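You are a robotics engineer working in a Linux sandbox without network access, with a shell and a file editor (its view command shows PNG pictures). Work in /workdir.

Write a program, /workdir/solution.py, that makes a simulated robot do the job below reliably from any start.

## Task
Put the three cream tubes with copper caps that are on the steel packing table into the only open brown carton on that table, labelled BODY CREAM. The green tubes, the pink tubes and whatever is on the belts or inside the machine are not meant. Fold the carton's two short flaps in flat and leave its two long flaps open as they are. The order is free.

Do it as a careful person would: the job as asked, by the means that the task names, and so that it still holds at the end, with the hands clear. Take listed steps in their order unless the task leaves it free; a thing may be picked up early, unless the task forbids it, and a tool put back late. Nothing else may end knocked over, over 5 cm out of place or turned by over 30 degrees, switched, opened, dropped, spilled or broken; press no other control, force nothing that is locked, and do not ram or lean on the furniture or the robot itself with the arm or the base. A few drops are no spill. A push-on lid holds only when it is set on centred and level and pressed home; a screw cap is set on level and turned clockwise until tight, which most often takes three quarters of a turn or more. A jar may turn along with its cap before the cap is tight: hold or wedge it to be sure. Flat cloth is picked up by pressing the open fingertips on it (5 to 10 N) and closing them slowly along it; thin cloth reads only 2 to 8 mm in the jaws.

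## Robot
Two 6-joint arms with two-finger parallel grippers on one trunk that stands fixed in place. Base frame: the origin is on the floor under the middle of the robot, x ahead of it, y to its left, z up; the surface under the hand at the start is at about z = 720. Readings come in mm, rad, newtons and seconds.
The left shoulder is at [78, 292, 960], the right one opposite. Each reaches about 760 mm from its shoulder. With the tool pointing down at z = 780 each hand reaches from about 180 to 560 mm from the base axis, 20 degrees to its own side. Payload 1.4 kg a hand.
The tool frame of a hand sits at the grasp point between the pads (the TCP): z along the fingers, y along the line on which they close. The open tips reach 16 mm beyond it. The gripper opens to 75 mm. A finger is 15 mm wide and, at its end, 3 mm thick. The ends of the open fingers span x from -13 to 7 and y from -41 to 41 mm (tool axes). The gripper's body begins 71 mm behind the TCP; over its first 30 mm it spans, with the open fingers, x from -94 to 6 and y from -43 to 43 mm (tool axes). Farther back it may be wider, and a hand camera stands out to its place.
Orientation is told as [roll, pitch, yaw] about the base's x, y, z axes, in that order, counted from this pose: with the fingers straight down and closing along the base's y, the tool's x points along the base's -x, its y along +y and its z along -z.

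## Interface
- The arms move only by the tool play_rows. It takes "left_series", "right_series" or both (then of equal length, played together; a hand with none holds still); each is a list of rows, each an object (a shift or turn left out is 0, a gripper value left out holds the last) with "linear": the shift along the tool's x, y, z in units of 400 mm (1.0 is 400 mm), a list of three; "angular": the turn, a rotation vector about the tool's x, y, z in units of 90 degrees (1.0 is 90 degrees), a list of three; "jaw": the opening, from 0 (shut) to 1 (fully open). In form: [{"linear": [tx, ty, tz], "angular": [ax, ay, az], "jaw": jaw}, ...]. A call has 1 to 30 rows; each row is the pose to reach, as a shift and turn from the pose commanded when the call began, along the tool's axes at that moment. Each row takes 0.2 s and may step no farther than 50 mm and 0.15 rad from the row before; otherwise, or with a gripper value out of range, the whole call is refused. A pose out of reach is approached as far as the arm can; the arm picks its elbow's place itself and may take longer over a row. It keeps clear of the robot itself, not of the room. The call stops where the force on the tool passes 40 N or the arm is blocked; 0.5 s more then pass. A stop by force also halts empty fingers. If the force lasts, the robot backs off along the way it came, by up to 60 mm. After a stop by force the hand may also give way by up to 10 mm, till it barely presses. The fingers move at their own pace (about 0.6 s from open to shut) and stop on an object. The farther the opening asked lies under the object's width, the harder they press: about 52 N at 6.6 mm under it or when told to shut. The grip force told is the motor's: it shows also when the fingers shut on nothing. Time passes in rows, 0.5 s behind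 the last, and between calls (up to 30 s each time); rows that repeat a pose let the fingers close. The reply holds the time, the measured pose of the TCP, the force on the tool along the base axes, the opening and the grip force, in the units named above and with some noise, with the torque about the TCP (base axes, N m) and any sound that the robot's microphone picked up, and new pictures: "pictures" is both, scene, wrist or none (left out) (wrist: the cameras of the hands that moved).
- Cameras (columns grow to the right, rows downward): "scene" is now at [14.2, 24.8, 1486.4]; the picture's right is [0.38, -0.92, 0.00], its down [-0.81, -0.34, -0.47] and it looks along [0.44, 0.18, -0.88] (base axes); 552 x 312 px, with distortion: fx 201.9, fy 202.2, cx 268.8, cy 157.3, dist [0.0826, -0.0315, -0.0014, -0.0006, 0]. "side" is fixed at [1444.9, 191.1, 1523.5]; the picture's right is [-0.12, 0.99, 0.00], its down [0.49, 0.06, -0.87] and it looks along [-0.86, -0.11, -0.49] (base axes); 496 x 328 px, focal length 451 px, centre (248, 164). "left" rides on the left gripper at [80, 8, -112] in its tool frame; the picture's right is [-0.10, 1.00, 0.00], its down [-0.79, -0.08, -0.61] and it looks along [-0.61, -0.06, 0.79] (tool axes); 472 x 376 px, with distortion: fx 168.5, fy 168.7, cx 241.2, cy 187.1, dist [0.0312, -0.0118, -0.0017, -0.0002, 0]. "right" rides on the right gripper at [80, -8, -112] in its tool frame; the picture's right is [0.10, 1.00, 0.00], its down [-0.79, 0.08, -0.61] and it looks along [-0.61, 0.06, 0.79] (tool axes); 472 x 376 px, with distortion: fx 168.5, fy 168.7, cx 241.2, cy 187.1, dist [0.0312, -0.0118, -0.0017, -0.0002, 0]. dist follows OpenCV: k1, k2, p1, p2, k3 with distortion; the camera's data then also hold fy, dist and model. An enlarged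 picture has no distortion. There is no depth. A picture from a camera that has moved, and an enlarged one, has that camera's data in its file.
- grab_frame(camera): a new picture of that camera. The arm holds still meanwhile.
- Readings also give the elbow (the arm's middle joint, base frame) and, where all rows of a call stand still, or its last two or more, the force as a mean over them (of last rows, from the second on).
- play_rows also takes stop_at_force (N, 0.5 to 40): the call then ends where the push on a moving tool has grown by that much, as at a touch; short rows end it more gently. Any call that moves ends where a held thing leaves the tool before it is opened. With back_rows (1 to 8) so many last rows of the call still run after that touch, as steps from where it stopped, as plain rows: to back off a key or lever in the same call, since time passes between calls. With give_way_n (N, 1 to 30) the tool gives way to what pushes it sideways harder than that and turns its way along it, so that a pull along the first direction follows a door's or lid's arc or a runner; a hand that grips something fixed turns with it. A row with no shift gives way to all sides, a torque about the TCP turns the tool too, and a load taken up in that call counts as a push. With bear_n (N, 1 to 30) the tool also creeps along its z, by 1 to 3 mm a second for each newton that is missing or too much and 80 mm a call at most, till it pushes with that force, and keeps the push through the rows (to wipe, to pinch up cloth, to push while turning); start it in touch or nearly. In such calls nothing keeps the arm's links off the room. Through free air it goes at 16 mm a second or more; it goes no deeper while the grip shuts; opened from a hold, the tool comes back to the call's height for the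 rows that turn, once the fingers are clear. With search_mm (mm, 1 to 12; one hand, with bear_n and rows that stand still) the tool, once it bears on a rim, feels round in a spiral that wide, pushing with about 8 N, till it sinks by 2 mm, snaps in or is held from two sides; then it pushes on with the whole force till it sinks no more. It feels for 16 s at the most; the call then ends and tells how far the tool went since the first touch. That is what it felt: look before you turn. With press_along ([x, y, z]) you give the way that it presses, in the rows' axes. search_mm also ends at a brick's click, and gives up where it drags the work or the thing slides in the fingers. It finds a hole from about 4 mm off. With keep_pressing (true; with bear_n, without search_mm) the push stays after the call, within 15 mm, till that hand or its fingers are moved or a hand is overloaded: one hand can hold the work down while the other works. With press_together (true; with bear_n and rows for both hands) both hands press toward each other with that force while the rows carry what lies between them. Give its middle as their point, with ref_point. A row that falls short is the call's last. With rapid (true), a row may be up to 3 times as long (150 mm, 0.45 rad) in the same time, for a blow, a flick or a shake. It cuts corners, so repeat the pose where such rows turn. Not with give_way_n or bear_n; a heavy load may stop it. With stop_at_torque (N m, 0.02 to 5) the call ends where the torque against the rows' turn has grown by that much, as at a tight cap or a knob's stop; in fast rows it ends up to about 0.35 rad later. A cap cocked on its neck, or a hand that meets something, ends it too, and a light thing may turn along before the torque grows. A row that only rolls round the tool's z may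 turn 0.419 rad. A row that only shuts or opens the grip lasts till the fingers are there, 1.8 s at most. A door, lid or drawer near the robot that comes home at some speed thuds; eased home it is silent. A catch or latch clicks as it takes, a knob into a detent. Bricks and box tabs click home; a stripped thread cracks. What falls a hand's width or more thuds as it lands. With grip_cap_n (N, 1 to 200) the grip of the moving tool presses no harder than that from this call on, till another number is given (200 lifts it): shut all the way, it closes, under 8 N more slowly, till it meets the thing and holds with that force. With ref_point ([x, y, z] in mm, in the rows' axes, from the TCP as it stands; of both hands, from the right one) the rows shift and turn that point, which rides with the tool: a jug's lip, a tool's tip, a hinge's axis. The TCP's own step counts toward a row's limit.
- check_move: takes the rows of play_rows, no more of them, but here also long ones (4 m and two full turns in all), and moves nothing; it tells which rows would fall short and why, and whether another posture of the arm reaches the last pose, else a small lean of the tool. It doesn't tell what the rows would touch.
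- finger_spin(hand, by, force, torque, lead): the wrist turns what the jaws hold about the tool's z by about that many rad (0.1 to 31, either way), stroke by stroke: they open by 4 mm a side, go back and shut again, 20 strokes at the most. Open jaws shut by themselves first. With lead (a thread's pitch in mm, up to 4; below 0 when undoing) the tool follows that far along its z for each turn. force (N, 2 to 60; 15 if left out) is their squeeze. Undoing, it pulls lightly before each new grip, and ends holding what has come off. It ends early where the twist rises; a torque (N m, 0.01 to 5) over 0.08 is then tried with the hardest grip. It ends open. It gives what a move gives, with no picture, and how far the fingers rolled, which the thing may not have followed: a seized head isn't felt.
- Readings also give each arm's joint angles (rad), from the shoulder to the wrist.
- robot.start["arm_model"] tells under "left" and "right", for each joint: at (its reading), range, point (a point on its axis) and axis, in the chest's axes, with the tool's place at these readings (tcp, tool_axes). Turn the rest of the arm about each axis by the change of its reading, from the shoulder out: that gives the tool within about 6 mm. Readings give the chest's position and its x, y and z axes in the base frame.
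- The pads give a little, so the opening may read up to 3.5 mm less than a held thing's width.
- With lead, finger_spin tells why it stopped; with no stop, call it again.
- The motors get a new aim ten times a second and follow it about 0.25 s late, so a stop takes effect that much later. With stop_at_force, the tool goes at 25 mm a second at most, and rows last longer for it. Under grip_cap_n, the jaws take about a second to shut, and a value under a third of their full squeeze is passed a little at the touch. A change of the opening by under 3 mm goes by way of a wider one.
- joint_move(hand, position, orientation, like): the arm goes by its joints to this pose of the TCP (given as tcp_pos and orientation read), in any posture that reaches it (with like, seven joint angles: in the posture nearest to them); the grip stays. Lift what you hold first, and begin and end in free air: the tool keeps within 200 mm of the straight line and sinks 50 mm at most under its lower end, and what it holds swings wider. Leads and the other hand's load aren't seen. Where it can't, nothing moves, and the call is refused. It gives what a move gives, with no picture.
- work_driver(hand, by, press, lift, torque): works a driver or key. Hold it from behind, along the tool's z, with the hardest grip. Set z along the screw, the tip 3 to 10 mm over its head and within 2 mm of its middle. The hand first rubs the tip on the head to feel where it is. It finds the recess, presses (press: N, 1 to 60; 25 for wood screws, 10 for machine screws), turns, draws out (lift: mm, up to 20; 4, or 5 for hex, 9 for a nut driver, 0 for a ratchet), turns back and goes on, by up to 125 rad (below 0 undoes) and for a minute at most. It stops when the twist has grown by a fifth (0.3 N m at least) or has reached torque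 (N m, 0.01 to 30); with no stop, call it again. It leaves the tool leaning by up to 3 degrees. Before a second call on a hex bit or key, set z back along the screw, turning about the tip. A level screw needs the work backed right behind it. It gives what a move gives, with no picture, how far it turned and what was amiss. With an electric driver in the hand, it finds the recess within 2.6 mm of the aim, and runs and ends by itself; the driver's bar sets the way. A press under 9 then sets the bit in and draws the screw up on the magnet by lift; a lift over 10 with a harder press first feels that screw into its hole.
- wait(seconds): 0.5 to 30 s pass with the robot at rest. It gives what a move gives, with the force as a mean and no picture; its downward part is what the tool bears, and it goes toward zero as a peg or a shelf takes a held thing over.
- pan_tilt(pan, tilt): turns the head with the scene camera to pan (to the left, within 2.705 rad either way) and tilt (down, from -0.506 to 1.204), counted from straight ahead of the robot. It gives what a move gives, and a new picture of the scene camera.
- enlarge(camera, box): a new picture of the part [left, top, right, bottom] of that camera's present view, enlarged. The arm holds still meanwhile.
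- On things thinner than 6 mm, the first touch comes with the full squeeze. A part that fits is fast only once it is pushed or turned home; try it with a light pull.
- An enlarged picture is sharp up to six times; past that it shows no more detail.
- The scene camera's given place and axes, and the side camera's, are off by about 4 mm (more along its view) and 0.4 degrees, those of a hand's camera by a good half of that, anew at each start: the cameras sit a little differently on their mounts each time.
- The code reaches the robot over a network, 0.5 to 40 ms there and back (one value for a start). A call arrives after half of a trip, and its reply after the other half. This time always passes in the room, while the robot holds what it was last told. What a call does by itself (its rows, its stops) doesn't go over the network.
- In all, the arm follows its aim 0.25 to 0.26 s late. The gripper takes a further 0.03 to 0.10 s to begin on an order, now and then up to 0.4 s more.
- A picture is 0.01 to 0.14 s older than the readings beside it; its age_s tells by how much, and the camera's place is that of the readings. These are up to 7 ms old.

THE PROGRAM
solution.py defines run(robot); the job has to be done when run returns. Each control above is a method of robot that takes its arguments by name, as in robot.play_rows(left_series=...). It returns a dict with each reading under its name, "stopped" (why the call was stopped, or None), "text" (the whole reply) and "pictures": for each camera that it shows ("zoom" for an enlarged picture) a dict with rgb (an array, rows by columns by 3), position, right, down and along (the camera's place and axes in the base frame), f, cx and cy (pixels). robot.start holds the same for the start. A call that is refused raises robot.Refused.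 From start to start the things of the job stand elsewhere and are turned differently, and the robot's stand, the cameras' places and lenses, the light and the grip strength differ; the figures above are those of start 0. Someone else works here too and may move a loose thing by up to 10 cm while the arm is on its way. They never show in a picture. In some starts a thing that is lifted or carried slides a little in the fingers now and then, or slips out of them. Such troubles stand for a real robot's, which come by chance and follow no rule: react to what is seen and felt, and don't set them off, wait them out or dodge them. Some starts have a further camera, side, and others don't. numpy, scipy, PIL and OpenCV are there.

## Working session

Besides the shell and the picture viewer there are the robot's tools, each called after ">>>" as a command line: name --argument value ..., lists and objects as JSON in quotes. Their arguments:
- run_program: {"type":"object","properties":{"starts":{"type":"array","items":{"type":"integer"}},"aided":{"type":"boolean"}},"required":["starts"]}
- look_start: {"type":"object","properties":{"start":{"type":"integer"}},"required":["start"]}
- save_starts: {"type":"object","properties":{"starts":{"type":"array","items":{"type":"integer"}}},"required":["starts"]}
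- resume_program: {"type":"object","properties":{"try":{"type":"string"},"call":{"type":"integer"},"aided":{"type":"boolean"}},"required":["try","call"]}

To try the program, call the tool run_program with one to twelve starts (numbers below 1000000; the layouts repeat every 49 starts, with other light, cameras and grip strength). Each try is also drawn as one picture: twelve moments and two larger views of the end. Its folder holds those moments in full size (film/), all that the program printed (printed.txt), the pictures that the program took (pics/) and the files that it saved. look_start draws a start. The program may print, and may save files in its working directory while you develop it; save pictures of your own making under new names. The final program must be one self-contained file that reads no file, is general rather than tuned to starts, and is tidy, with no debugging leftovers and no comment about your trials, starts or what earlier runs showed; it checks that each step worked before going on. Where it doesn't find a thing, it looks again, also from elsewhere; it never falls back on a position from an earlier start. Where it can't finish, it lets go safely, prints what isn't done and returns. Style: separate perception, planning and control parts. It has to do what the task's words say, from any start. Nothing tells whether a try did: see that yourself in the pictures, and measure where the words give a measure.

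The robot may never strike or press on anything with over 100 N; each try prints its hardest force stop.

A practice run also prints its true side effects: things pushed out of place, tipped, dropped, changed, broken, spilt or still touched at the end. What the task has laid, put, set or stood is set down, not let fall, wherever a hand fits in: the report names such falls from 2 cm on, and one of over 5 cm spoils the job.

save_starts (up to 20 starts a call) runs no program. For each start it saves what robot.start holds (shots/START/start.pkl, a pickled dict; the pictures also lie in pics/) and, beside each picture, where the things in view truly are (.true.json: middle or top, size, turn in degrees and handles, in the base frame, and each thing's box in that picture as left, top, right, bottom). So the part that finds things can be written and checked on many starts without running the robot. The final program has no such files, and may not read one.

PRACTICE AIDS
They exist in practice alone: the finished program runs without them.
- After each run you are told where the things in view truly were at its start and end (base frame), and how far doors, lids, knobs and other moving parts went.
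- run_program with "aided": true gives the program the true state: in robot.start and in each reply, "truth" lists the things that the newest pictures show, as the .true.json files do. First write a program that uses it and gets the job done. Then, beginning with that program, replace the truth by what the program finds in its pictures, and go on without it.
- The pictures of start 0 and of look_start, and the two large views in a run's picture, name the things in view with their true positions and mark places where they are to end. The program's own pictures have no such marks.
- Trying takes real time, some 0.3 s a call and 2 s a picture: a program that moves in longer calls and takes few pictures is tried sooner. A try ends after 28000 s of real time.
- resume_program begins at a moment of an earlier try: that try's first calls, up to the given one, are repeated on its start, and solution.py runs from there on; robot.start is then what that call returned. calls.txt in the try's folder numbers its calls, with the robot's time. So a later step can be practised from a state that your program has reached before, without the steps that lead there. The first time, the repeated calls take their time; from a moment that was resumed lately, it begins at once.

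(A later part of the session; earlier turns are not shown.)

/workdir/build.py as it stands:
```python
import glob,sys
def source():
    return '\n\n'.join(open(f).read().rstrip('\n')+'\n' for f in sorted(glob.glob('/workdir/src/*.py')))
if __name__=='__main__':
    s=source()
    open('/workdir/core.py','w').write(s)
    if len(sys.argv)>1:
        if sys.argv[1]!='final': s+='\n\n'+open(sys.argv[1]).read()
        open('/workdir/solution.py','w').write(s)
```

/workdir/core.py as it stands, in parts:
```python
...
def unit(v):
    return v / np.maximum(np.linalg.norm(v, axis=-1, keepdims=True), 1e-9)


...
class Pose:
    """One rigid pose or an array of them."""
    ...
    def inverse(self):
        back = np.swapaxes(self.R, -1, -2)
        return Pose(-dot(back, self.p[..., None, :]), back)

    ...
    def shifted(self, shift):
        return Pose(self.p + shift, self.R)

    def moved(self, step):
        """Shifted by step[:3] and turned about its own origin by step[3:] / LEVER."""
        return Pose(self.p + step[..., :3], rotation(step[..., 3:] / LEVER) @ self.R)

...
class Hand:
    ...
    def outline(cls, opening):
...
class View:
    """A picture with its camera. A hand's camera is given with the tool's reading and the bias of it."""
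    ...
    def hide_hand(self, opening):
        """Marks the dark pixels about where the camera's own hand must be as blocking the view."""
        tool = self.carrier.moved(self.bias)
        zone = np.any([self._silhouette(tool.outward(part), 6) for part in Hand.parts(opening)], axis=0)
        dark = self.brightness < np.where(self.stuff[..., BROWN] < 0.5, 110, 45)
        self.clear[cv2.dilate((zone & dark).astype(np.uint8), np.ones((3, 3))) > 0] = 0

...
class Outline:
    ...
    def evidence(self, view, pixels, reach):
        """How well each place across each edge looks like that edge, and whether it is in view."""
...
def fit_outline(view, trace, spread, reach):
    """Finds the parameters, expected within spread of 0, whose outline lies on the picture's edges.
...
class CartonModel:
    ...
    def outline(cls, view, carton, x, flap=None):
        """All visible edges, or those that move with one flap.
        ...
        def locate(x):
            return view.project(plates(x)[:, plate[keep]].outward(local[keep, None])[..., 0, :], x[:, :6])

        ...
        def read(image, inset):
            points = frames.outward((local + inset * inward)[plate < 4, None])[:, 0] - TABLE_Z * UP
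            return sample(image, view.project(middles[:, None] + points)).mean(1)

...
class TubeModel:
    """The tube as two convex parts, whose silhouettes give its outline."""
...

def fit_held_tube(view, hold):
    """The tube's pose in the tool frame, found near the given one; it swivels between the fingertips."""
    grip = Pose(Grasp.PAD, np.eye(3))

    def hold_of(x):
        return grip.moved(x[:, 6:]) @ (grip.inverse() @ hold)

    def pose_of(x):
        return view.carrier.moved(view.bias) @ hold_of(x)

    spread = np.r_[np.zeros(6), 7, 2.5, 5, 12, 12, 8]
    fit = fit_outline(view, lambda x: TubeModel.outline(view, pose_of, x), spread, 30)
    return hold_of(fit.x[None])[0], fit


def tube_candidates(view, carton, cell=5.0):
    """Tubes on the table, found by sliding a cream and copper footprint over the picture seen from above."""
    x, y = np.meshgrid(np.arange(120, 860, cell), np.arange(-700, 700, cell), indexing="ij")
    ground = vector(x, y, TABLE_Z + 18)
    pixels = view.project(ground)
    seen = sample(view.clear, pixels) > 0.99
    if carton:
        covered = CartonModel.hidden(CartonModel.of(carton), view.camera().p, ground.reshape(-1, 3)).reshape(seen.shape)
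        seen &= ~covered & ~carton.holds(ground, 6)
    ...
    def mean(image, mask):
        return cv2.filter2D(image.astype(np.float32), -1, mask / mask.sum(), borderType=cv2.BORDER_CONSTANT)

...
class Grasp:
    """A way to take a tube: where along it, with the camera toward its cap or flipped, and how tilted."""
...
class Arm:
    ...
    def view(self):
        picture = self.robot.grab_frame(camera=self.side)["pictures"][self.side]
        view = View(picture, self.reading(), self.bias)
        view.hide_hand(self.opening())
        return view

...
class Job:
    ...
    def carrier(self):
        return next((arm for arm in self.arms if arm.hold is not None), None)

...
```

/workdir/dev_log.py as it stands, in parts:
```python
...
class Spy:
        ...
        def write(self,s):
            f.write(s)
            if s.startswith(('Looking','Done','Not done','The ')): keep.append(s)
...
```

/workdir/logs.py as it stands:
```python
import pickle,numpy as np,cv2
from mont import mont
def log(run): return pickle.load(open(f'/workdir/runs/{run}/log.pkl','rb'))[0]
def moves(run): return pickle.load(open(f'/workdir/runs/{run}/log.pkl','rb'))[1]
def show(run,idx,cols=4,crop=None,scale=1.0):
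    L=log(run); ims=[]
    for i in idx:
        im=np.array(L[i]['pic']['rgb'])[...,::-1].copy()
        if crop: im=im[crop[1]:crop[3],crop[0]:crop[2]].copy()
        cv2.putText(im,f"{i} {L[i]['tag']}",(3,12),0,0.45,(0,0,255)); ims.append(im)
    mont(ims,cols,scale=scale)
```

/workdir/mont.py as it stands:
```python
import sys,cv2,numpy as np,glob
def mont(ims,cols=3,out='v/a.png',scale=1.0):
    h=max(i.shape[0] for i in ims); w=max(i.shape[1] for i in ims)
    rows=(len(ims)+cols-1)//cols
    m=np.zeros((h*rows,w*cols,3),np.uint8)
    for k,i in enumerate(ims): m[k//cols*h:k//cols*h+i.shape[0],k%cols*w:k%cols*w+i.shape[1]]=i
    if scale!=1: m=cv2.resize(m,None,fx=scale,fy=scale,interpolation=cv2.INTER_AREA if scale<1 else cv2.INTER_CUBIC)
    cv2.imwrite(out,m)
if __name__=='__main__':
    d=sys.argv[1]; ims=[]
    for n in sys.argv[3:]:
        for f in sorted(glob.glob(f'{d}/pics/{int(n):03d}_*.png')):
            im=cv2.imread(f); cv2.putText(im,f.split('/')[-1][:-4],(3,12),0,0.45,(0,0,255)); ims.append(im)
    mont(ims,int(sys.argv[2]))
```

View /workdir/v/a.png

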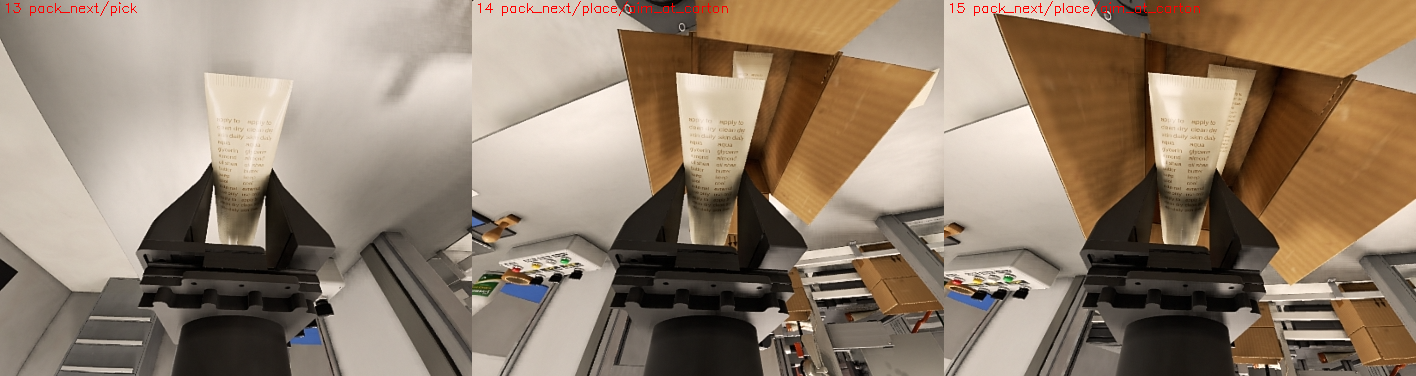

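```bash
cd /workdir && cat pt.py | head -30; cat > h1.py <<'E'
from core import *
import logs,glob,sys
np.set_printoptions(precision=1,suppress=True,linewidth=200)
def fit(view,hold,slack,reach):
    grip=Pose(Grasp.PAD,np.eye(3))
    hold_of=lambda x: grip.moved(x[:,6:])@(grip.inverse()@hold)
    pose_of=lambda x: view.carrier.moved(view.bias)@hold_of(x)
    return fit_outline(view,lambda x: TubeModel.outline(view,pose_of,x),slack*np.r_[np.zeros(6),7,2.5,5,12,12,8],reach)
n=0
for d in sorted(glob.glob('runs/01[89]*')+glob.glob('runs/02*')):
    run=d.split('/')[1]
    for i,e in enumerate(logs.log(run)):
        if e['hold'] is None: continue
        v=View(e['pic'],Pose(*e['tool']),e['bias']); v.hide_hand(e['opening']); hold=Pose(*e['hold'])
        a,b=fit(v,hold,0.3,6),fit(v,hold,1.0,30); n+=1
        if np.abs(a.x-b.x).max()>3.5 or a.support<0.75: print(run,i,e['tag'][-12:],'tight',a.x[6:],f'{a.support:.2f}','wide',b.x[6:],f'{b.support:.2f}')
print(n)
E
python3 h1.py
```

```text
from logs import *
from core import *
import core,time
def things(tr,name): return [t for t in tr if name in t['name']]
def truths(run):
    """per log entry: (carton, seen flaps, tubes)"""
    out=[]; carton=None
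    for e in log(run):
        tr=e['truth']; c=things(tr,'cardboard'); seen=np.zeros(4,bool)
        if c: c=c[0]; carton=Carton(*c['centre'][:2],np.radians(c['yaw']),carton.flaps if carton else (Carton.OPEN,)*4)
        elif carton: carton=Carton(carton.x,carton.y,carton.heading,carton.flaps)
        if carton:
          for f in things(tr,'carton flap'):
            k=np.argmax(Carton.OUTWARD@carton.pose.inward(np.array([f['pivot']]))[0]); carton.flaps[k]=np.radians(f['now']); seen[k]=True
        tubes=[]
        for t in things(tr,'body cream'):
            P=np.array(t['centre']); caps=[np.array(k['centre']) for k in things(tr,'tube cap') if abs(np.linalg.norm(np.array(k['centre'])-P)-79.5)<2]
            if not caps: continue
            d=unit(caps[0]-P)
            tubes.append(Pose(P+6*d,about('z',np.arctan2(d[1],d[0]))@about('y',-np.arcsin(d[2]))))
        out.append((e,carton,seen,tubes))
    return out
def mkview(e,bias=np.zeros(6)):
    v=View(e['pic'],Pose(*e['tool']) if e['tool'] else None,bias)
    if e['tool']: v.hide_hand(e['opening'])
    return v
def draw(e,view,outline,x,scale=2,text=''):
    im=np.array(e['pic']['rgb'])[...,::-1].copy(); im[view.clear<0.5]=im[view.clear<0.5]//2+np.array([50,0,0],np.uint8)
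    im=cv2.resize(im,None,fx=scale,fy=scale,interpolation=cv2.INTER_CUBIC)
    if outline is not None and len(outline.stuff):
018_start49 12 ck_next/pick tight [-0.1 -0.   0.   0.7 -0.4  0.1] 0.44 wide [-2.2 -4.6  0.4 -2.1  0.7 -4.6] 0.89
018_start49 28 ck_next/pick tight [-0.4 -0.1 -0.1  1.1  0.1  0.6] 0.42 wide [-2.2 -5.6  1.4 -0.9  0.2 -4.6] 0.97
018_start62 30 im_at_carton tight [ 0.3 -0.1  0.1  0.6  0.4  0.1] 0.75 wide [ 0.4 -0.2 -0.   1.9  0.4 -0.7] 0.77
018_start62 31 im_at_carton tight [-0.1 -0.  -0.1  0.1 -0.8 -0. ] 0.75 wide [ 0.  -0.1 -0.4  0.4 -0.8 -0.2] 0.75
018_start62 42 ck_next/pick tight [ 0.2 -0.9  0.3  1.  -0.9 -1.2] 0.34 wide [-3.1 -2.2 -1.3  2.4  4.  -2.1] 0.86
018_start62 44 im_at_carton tight [-0.2  0.2 -0.1 -0.2 -0.1  0.2] 0.73 wide [-0.2  0.3 -0.3 -0.9 -0.   0.1] 0.74
018_start65 14 ck_next/pick tight [ 0.6 -0.1  0.2  0.  -0.6 -0.3] 0.27 wide [-0.6 -3.9  2.9  3.9 -0.3  0.8] 0.98
018_start65 22 ck_next/pick tight [-0.4 -0.8 -0.3 -0.1 -0.3 -1.1] 0.77 wide [ -3.4  -1.3  -1.4  -0.6 -11.2  -2.4] 0.88
018_start65 23 im_at_carton tight [ 0.2 -0.   0.  -0.1 -0.5  0.2] 0.65 wide [ 4.2 -0.2 -0.9 -0.1 10.   1.7] 0.77
018_start75 44 ck_next/pick tight [-1.  -0.3 -0.  -0.2 -0.3 -0.8] 0.63 wide [-2.2 -1.7  1.6 -0.  -1.6 -2.7] 0.98
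018_start78 21 im_at_carton tight [ 0.2  0.2 -0.1  0.7  0.   0.4] 0.75 wide [ 0.5  0.4 -0.7  1.5  0.2 -0. ] 0.79
018_start78 29 im_at_carton tight [ 0.4  0.1  0.  -0.3 -0.6  0.3] 0.70 wide [ 0.5  0.4 -0.5 -1.  -1.8  0.1] 0.72
018_start78 42 im_at_carton tight [ 1.1 -0.   0.1  0.5  0.5  0.2] 0.67 wide [ 1.8 -0.2 -1.1  1.8  0.8 -0.5] 0.73
018_start78 43 im_at_carton tight [-0.6 -0.1 -0.1  0.8  0.3  0.3] 0.64 wide [-2.7 -0.9 -0.5  2.8 -8.5  2.2] 0.75
018_start94 13 im_at_carton tight [-1.3 -0.2 -0.2 -0.1  0.6 -0.4] 0.65 wide [-0.9 -0.8 -1.4 -0.4  6.  -2.2] 0.78
018_start94 22 im_at_carton tight [ 0.3 -0.1 -0.1 -0.1  0.5 -0.5] 0.74 wide [ 0.5 -0.2 -0.3  0.1  1.4 -0.6] 0.80
018_start94 29 im_at_carton tight [-0.  -0.4  0.3  0.6  2.6  0.6] 0.75 wide [-0.1 -1.1  0.2  0.9  3.   0.6] 0.81
019_start64 11 ck_next/pick tight [-1.6 -0.3 -0.   0.8  0.7  0.7] 0.32 wide [-2.2 -3.6  0.6  4.6 -0.9 -3.4] 0.87
019_start65 13 ck_next/pick tight [-0.2  0.1  0.   0.2 -0.3  0.6] 0.58 wide [-1.1  2.5  0.7 -0.4 -2.4  4.4] 0.99
019_start65 21 ck_next/pick tight [-0.  -0.8 -0.2  0.5 -0.5 -1.2] 0.78 wide [ -2.2  -1.1  -1.2   0.4 -11.1  -2.2] 0.90
019_start65 22 im_at_carton tight [ 0.3 -0.1  0.   0.  -0.4 -0. ] 0.68 wide [ 3.3 -0.7 -1.2  0.5  8.1  0.8] 0.79
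019_start65 30 im_at_carton tight [ 0.1 -0.1  0.1 -0.7  0.6 -0.5] 0.74 wide [ 0.1 -0.2  0.2 -1.   0.6 -0.8] 0.74
019_start68 12 ck_next/pick tight [-1.6 -0.5 -0.1  0.6  0.9 -2.1] 0.56 wide [-1.5 -1.5 -0.2  2.1  3.1 -0.8] 0.71
019_start68 20 ck_next/pick tight [ 0.1 -0.5  0.   0.  -1.1 -0.4] 0.79 wide [ -3.   -0.5  -1.5  -0.9 -12.8  -1.2] 0.92
019_start68 21 im_at_carton tight [-0.5  0.5  0.  -0.3  0.4  1.3] 0.75 wide [ 2.7  1.   0.8  1.6 11.   1.7] 0.88
019_start68 28 ck_next/pick tight [-0.   0.  -0.  -0.   0.1  0.1] 0.11 wide [-0.6  4.4 -2.5 -6.6  1.1  3.2] 0.72
019_start68 30 im_at_carton tight [ 0.3  0.2 -0.  -0.1 -0.1  0.3] 0.74 wide [ 0.3  0.3  0.2 -0.4  0.1  0.2] 0.74
019_start73 33 ck_next/pick tight [-0.6 -0.3 -0.2  1.5 -0.3  0.7] 0.56 wide [-2.2 -3.1 -0.   3.1 -0.1 -3.1] 0.92
019_start89 9 ck_next/pick tight [-0.3 -0.4  0.3 -0.8 -1.4 -1.3] 0.48 wide [-5.9 -0.4  2.8 -0.  -1.4 -1.6] 0.89
019_start89 10 im_at_carton tight [ 0.   0.4 -0.3  0.   0.2  0.7] 0.73 wide [ 0.1  1.  -0.8 -0.5  0.5  0.7] 0.80
020_start101 5 ck_next/pick tight [-1.  -0.  -0.1  0.1 -0.5 -0.4] 0.21 wide [-1.4 -3.8 -1.8  8.8  0.3 -5. ] 0.79
020_start101 15 im_at_carton tight [ 0.2 -0.2 -0.1  0.2 -0.2 -0.1] 0.74 wide [ 0.8  1.  -6.8 -2.8 13.1  2.3] 0.85
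020_start101 21 ck_next/pick tight [ 0.8 -0.7  0.2  0.2 -1.3 -2.7] 0.66 wide [ -1.8  -1.7  -1.4  -0.8 -13.2  -2.2] 0.92
020_start101 22 im_at_carton tight [-1.3 -0.4 -0.5  0.   0.8 -0.2] 0.56 wide [ 1.8 -1.5 -1.3 -0.1 10.6  1.2] 0.81
020_start101 26 _on_carrying tight [ 0.2 -0.1  0.1  0.   0.1 -0.7] 0.38 wide [  0.6   0.2   4.8   2.4 -15.6   1.6] 0.79
020_start101 27 im_at_carton tight [-1.2 -0.2 -0.   0.5 -0.1 -0.6] 0.59 wide [-2.1 -0.5  0.6  0.1 -3.  -0.8] 0.62
020_start101 28 im_at_carton tight [ 0.2  0.  -0.  -0.2 -0.1  0.3] 0.74 wide [ 0.3 -0.1 -0.4 -0.  -0.8  0.9] 0.74
020_start101 36 ck_next/pick tight [-0.1 -0.4  0.1  0.  -1.3 -0.5] 0.79 wide [ -2.5  -0.6  -1.4  -1.2 -11.6  -1. ] 0.92
020_start101 37 im_at_carton tight [-1.1 -0.4 -0.4  0.   0.7 -0.5] 0.55 wide [ 1.9 -1.5 -1.2 -0.2  9.8  0.9] 0.79
020_start101 41 _on_carrying tight [ 0.4 -0.   0.1  0.   0.1 -0.3] 0.38 wide [  0.7   0.4   4.5   2.6 -14.5   1.8] 0.86
020_start101 42 im_at_carton tight [-1.6 -0.2 -0.1  0.4 -0.3 -0.9] 0.64 wide [-2.2 -0.5  0.4  1.6 -2.3 -0.7] 0.65
020_start101 43 im_at_carton tight [ 0.1 -0.  -0.1  0.  -0.1  0.1] 0.74 wide [ 0.2 -0.3 -0.7  0.1 -1.1  0.7] 0.75
020_start101 51 ck_next/pick tight [ 0.2  0.3  0.3  0.1 -1.1  1. ] 0.84 wide [ -2.4   0.8  -0.9  -1.5 -11.1  -0.4] 0.93
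020_start101 52 im_at_carton tight [-1.  -0.4 -0.4 -0.1  0.6 -0.4] 0.62 wide [ 2.  -1.3 -1.2 -0.7  9.6  0.5] 0.80
020_start107 12 ck_next/pick tight [0.6 0.1 0.1 0.  0.5 0.3] 0.33 wide [ 0.7  2.4  0.5 -3.7 -0.5  2.8] 0.97
020_start107 22 im_at_carton tight [ 0.5  0.1 -0.1  0.   0.  -0.4] 0.82 wide [ 1.   0.3  1.6  1.9  6.6 -1.4] 0.77
020_start111 28 ck_next/pick tight [-0.6 -0.6 -0.8  0.9  1.7 -1.2] 0.53 wide [-4.6 -1.   0.4  1.6  3.4 -0.9] 0.84
020_start111 41 ck_next/pick tight [ 1.5  0.1  0.9  0.5 -2.1 -1.1] 0.77 wide [ -1.7   0.6   1.3   0.5 -13.4  -3.6] 0.91
020_start111 42 im_at_carton tight [-0.6  0.2 -0.2 -0.1  0.5  0. ] 0.62 wide [-1.6  0.2 -1.2  0.2 11.5  1.1] 0.87
020_start114 21 ck_next/pick tight [-0.4 -0.5 -0.2  0.2  0.2 -1.1] 0.77 wide [ -3.   -0.8  -1.4  -0.6 -10.5  -2.1] 0.87
020_start114 22 im_at_carton tight [-0.  -0.   0.  -0.1 -0.3  0.1] 0.65 wide [ 3.3  0.3 -1.4 -0.7  8.1  1.6] 0.75
020_start122 21 im_at_carton tight [-1.6 -0.5 -0.3  0.6  0.7 -0.5] 0.74 wide [-1.7 -1.  -0.4  1.2  0.9  0. ] 0.75
020_start122 28 ck_next/pick tight [ 0.1 -0.2  0.   1.5 -0.1  1.1] 0.42 wide [-0.7 -4.9  1.2  0.6 -1.  -3.3] 0.93
020_start127 25 im_at_carton tight [ 0.1 -0.1  0.1  0.1  0.4 -0.3] 0.72 wide [ 0.2 -0.2 -0.   1.2  0.5 -1.1] 0.73
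020_start127 39 ck_next/pick tight [ 0.1  0.1 -0.  -0.9 -0.2 -0.8] 0.51 wide [-1.5  4.2  1.5  1.5 -0.3  2.2] 0.93
020_start86 29 im_at_carton tight [-1.1 -0.7 -0.3 -0.3  0.9 -3. ] 0.72 wide [-1.1 -2.3 -1.4  0.1  0.1 -0.4] 0.85
020_start86 37 ck_next/pick tight [ 0.7  0.1  0.2 -0.  -0.6  0. ] 0.24 wide [ 0.   2.3  1.6  0.9 -2.5  6.5] 0.76
020_start86 38 im_at_carton tight [ 0.3  0.2  0.1 -0.   0.   0.4] 0.74 wide [ 0.3  1.8 -0.  -1.8 -0.7 -3.6] 0.93
194
```

```bash
cd /workdir && cat > h2.py <<'E'
from core import *
import logs,sys
from mont import mont
ims=[]
for a in sys.argv[1:]:
    run,i=a.split(':'); e=logs.log(run)[int(i)]
    v=View(e['pic'],Pose(*e['tool']),e['bias']); v.hide_hand(e['opening']); hold=Pose(*e['hold'])
    h,f=fit_held_tube(v,hold); S=4; box=(170,60,320,260)
    im=np.array(e['pic']['rgb'])[box[1]:box[3],box[0]:box[2],::-1]; im=cv2.resize(im,None,fx=S,fy=S,interpolation=cv2.INTER_CUBIC)
    for hh,col in((hold,(255,0,0)),(h,(0,200,0))):
        o=TubeModel.outline(v,lambda x:(v.carrier.moved(v.bias)@hh).shifted(0*x[:,:3]),np.zeros(12))
        px=o.locate(np.zeros((1,12)))[0]; ev,seen=o.evidence(v,px,2)
        for p,s in zip(px,seen[:,2]):
            if s: cv2.circle(im,tuple(((p-box[:2]+0.5)*S).astype(int)),2,col,-1)
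    T=[t for t in e['truth'] if 'body cream' in t['name'] and t['centre'][2]>790]
    if T:
        P=np.array(T[0]['centre']); caps=[np.array(k['centre']) for k in e['truth'] if 'tube cap' in k['name'] and abs(np.linalg.norm(np.array(k['centre'])-P)-79.5)<2]
        if caps: print(a,'true pitch',np.degrees(np.arcsin(unit(caps[0]-P)[2])).round(1),'prior',np.degrees(np.arcsin((v.carrier.moved(v.bias)@hold).R[2,0])).round(1),'fit',np.degrees(np.arcsin((v.carrier.moved(v.bias)@h).R[2,0])).round(1))
    ims.append(im)
mont(ims,len(ims),scale=0.7)
E
python3 h2.py 020_start101:21 020_start101:22 020_start111:41 020_start111:42
```

```text
020_start101:21 true pitch 7.2 prior 7.3 fit -0.4
020_start101:22 true pitch 5.0 prior 2.3 fit 8.3
020_start111:41 true pitch 7.2 prior 4.6 fit -3.2
020_start111:42 true pitch 19.0 prior 13.6 fit 20.1
```

View /workdir/v/a.png

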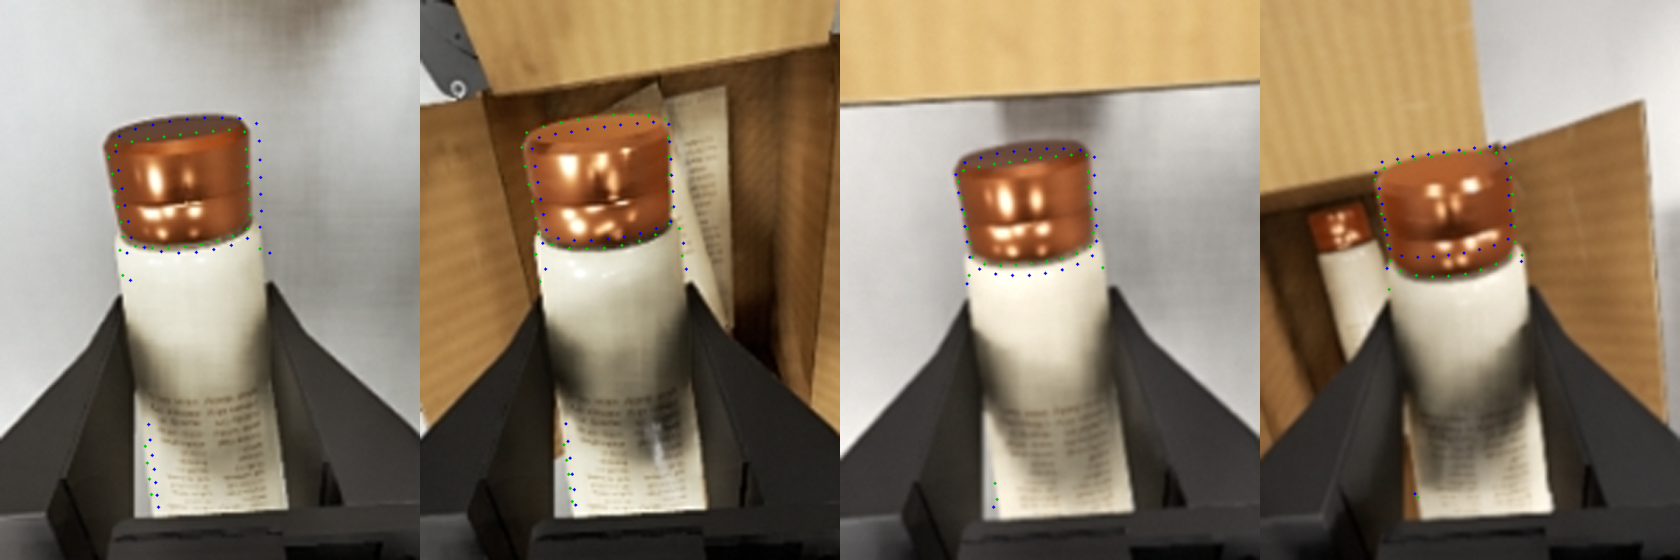

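```bash
cd /workdir && python3 - <<'E'
p='src/20_perception.py'; s=open(p).read()
old=s[s.index('def fit_held_tube('):s.index('def tube_candidates(')]
new='''def fit_held_tube(view, hold):
    """The tube's pose in the tool frame. It has kept its place, shifted or swivelled between the fingertips.

    The freer explanations have to fit clearly better, as reflections and tubes behind it offer false edges."""
    grip = Pose(Grasp.PAD, np.eye(3))

    def hold_of(x):
        return grip.moved(x[:, 6:]) @ (grip.inverse() @ hold)

    def pose_of(x):
        return view.carrier.moved(view.bias) @ hold_of(x)

    fits = [(fit_outline(view, lambda x: TubeModel.outline(view, pose_of, x), np.r_[np.zeros(6), spread], reach), handicap)
            for spread, reach, handicap in (([2, 1.5, 1.5, 4, 2.5, 3], 8, 0.0), ([7, 2.5, 2.5, 12, 2.5, 8], 30, 0.13),
                                            ([7, 2.5, 5, 12, 14, 8], 30, 0.3))]
    fit, _ = max(fits, key=lambda pair: pair[0].support - pair[1])
    return hold_of(fit.x[None])[0], fit


'''
open(p,'w').write(s.replace(old,new))
E
python3 build.py; cat > h3.py <<'E'
from core import *
import logs,glob,sys
np.set_printoptions(precision=1,suppress=True,linewidth=200)
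errs=[]
for d in sorted(glob.glob('runs/01[89]*')+glob.glob('runs/02*')):
    run=d.split('/')[1]; hold=None
    for i,e in enumerate(logs.log(run)):
        if e['hold'] is None: continue
        v=View(e['pic'],Pose(*e['tool']),e['bias']); v.hide_hand(e['opening'])
        if e['tag'].endswith('pick') or hold is None: hold=Pose(*e['hold'])
        hold,f=fit_held_tube(v,hold)
        T=[t for t in e['truth'] if 'body cream' in t['name'] and t['centre'][2]>790]
        if not T: continue
        P=np.array(T[0]['centre']); caps=[np.array(k['centre']) for k in e['truth'] if 'tube cap' in k['name'] and abs(np.linalg.norm(np.array(k['centre'])-P)-79.5)<2]
        if not caps: continue
        err=np.degrees(np.arcsin((v.carrier.moved(v.bias)@hold).R[2,0])-np.arcsin(unit(caps[0]-P)[2])); errs.append(err)
        if abs(err)>5.5 or f.support<0.65 or abs(f.x[10])>6: print(run,i,e['tag'][-12:],f.x[6:],f'{f.support:.2f} err {err:.1f}')
print(len(errs),np.mean(errs),np.std(errs))
E
python3 h3.py
```

```text
019_start68 12 ck_next/pick [-1.5 -1.1 -0.3  0.4  0.7 -1.4] 0.61 err 1.0
019_start68 21 im_at_carton [-0.5  0.9  0.1  0.1  0.3  0.8] 0.88 err 5.7
020_start101 26 _on_carrying [  1.    0.2   3.9   2.  -16.7   1.6] 0.80 err 10.8
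020_start101 27 im_at_carton [-1.2 -0.4 -0.   0.4 -0.1 -0.5] 0.60 err 11.0
020_start101 28 im_at_carton [-0.1  0.   0.  -0.1  0.   0.4] 0.75 err 6.2
020_start101 31 _on_carrying [ 0.9  0.4  0.5 -0.4 -0.7  0.5] 0.82 err 11.5
020_start101 41 _on_carrying [  1.1   0.4   3.8   1.5 -15.3   1.9] 0.84 err 10.7
020_start101 42 im_at_carton [-1.5 -0.5 -0.1  0.5 -0.1 -0.6] 0.65 err 10.2
020_start101 43 im_at_carton [-0.1 -0.1  0.   0.   0.2  0.1] 0.76 err 6.0
020_start101 46 _on_carrying [ 1.1  0.3  0.5 -0.3 -0.4  0.4] 0.87 err 11.1
194 0.37212728127084793 2.4395694692214276
```

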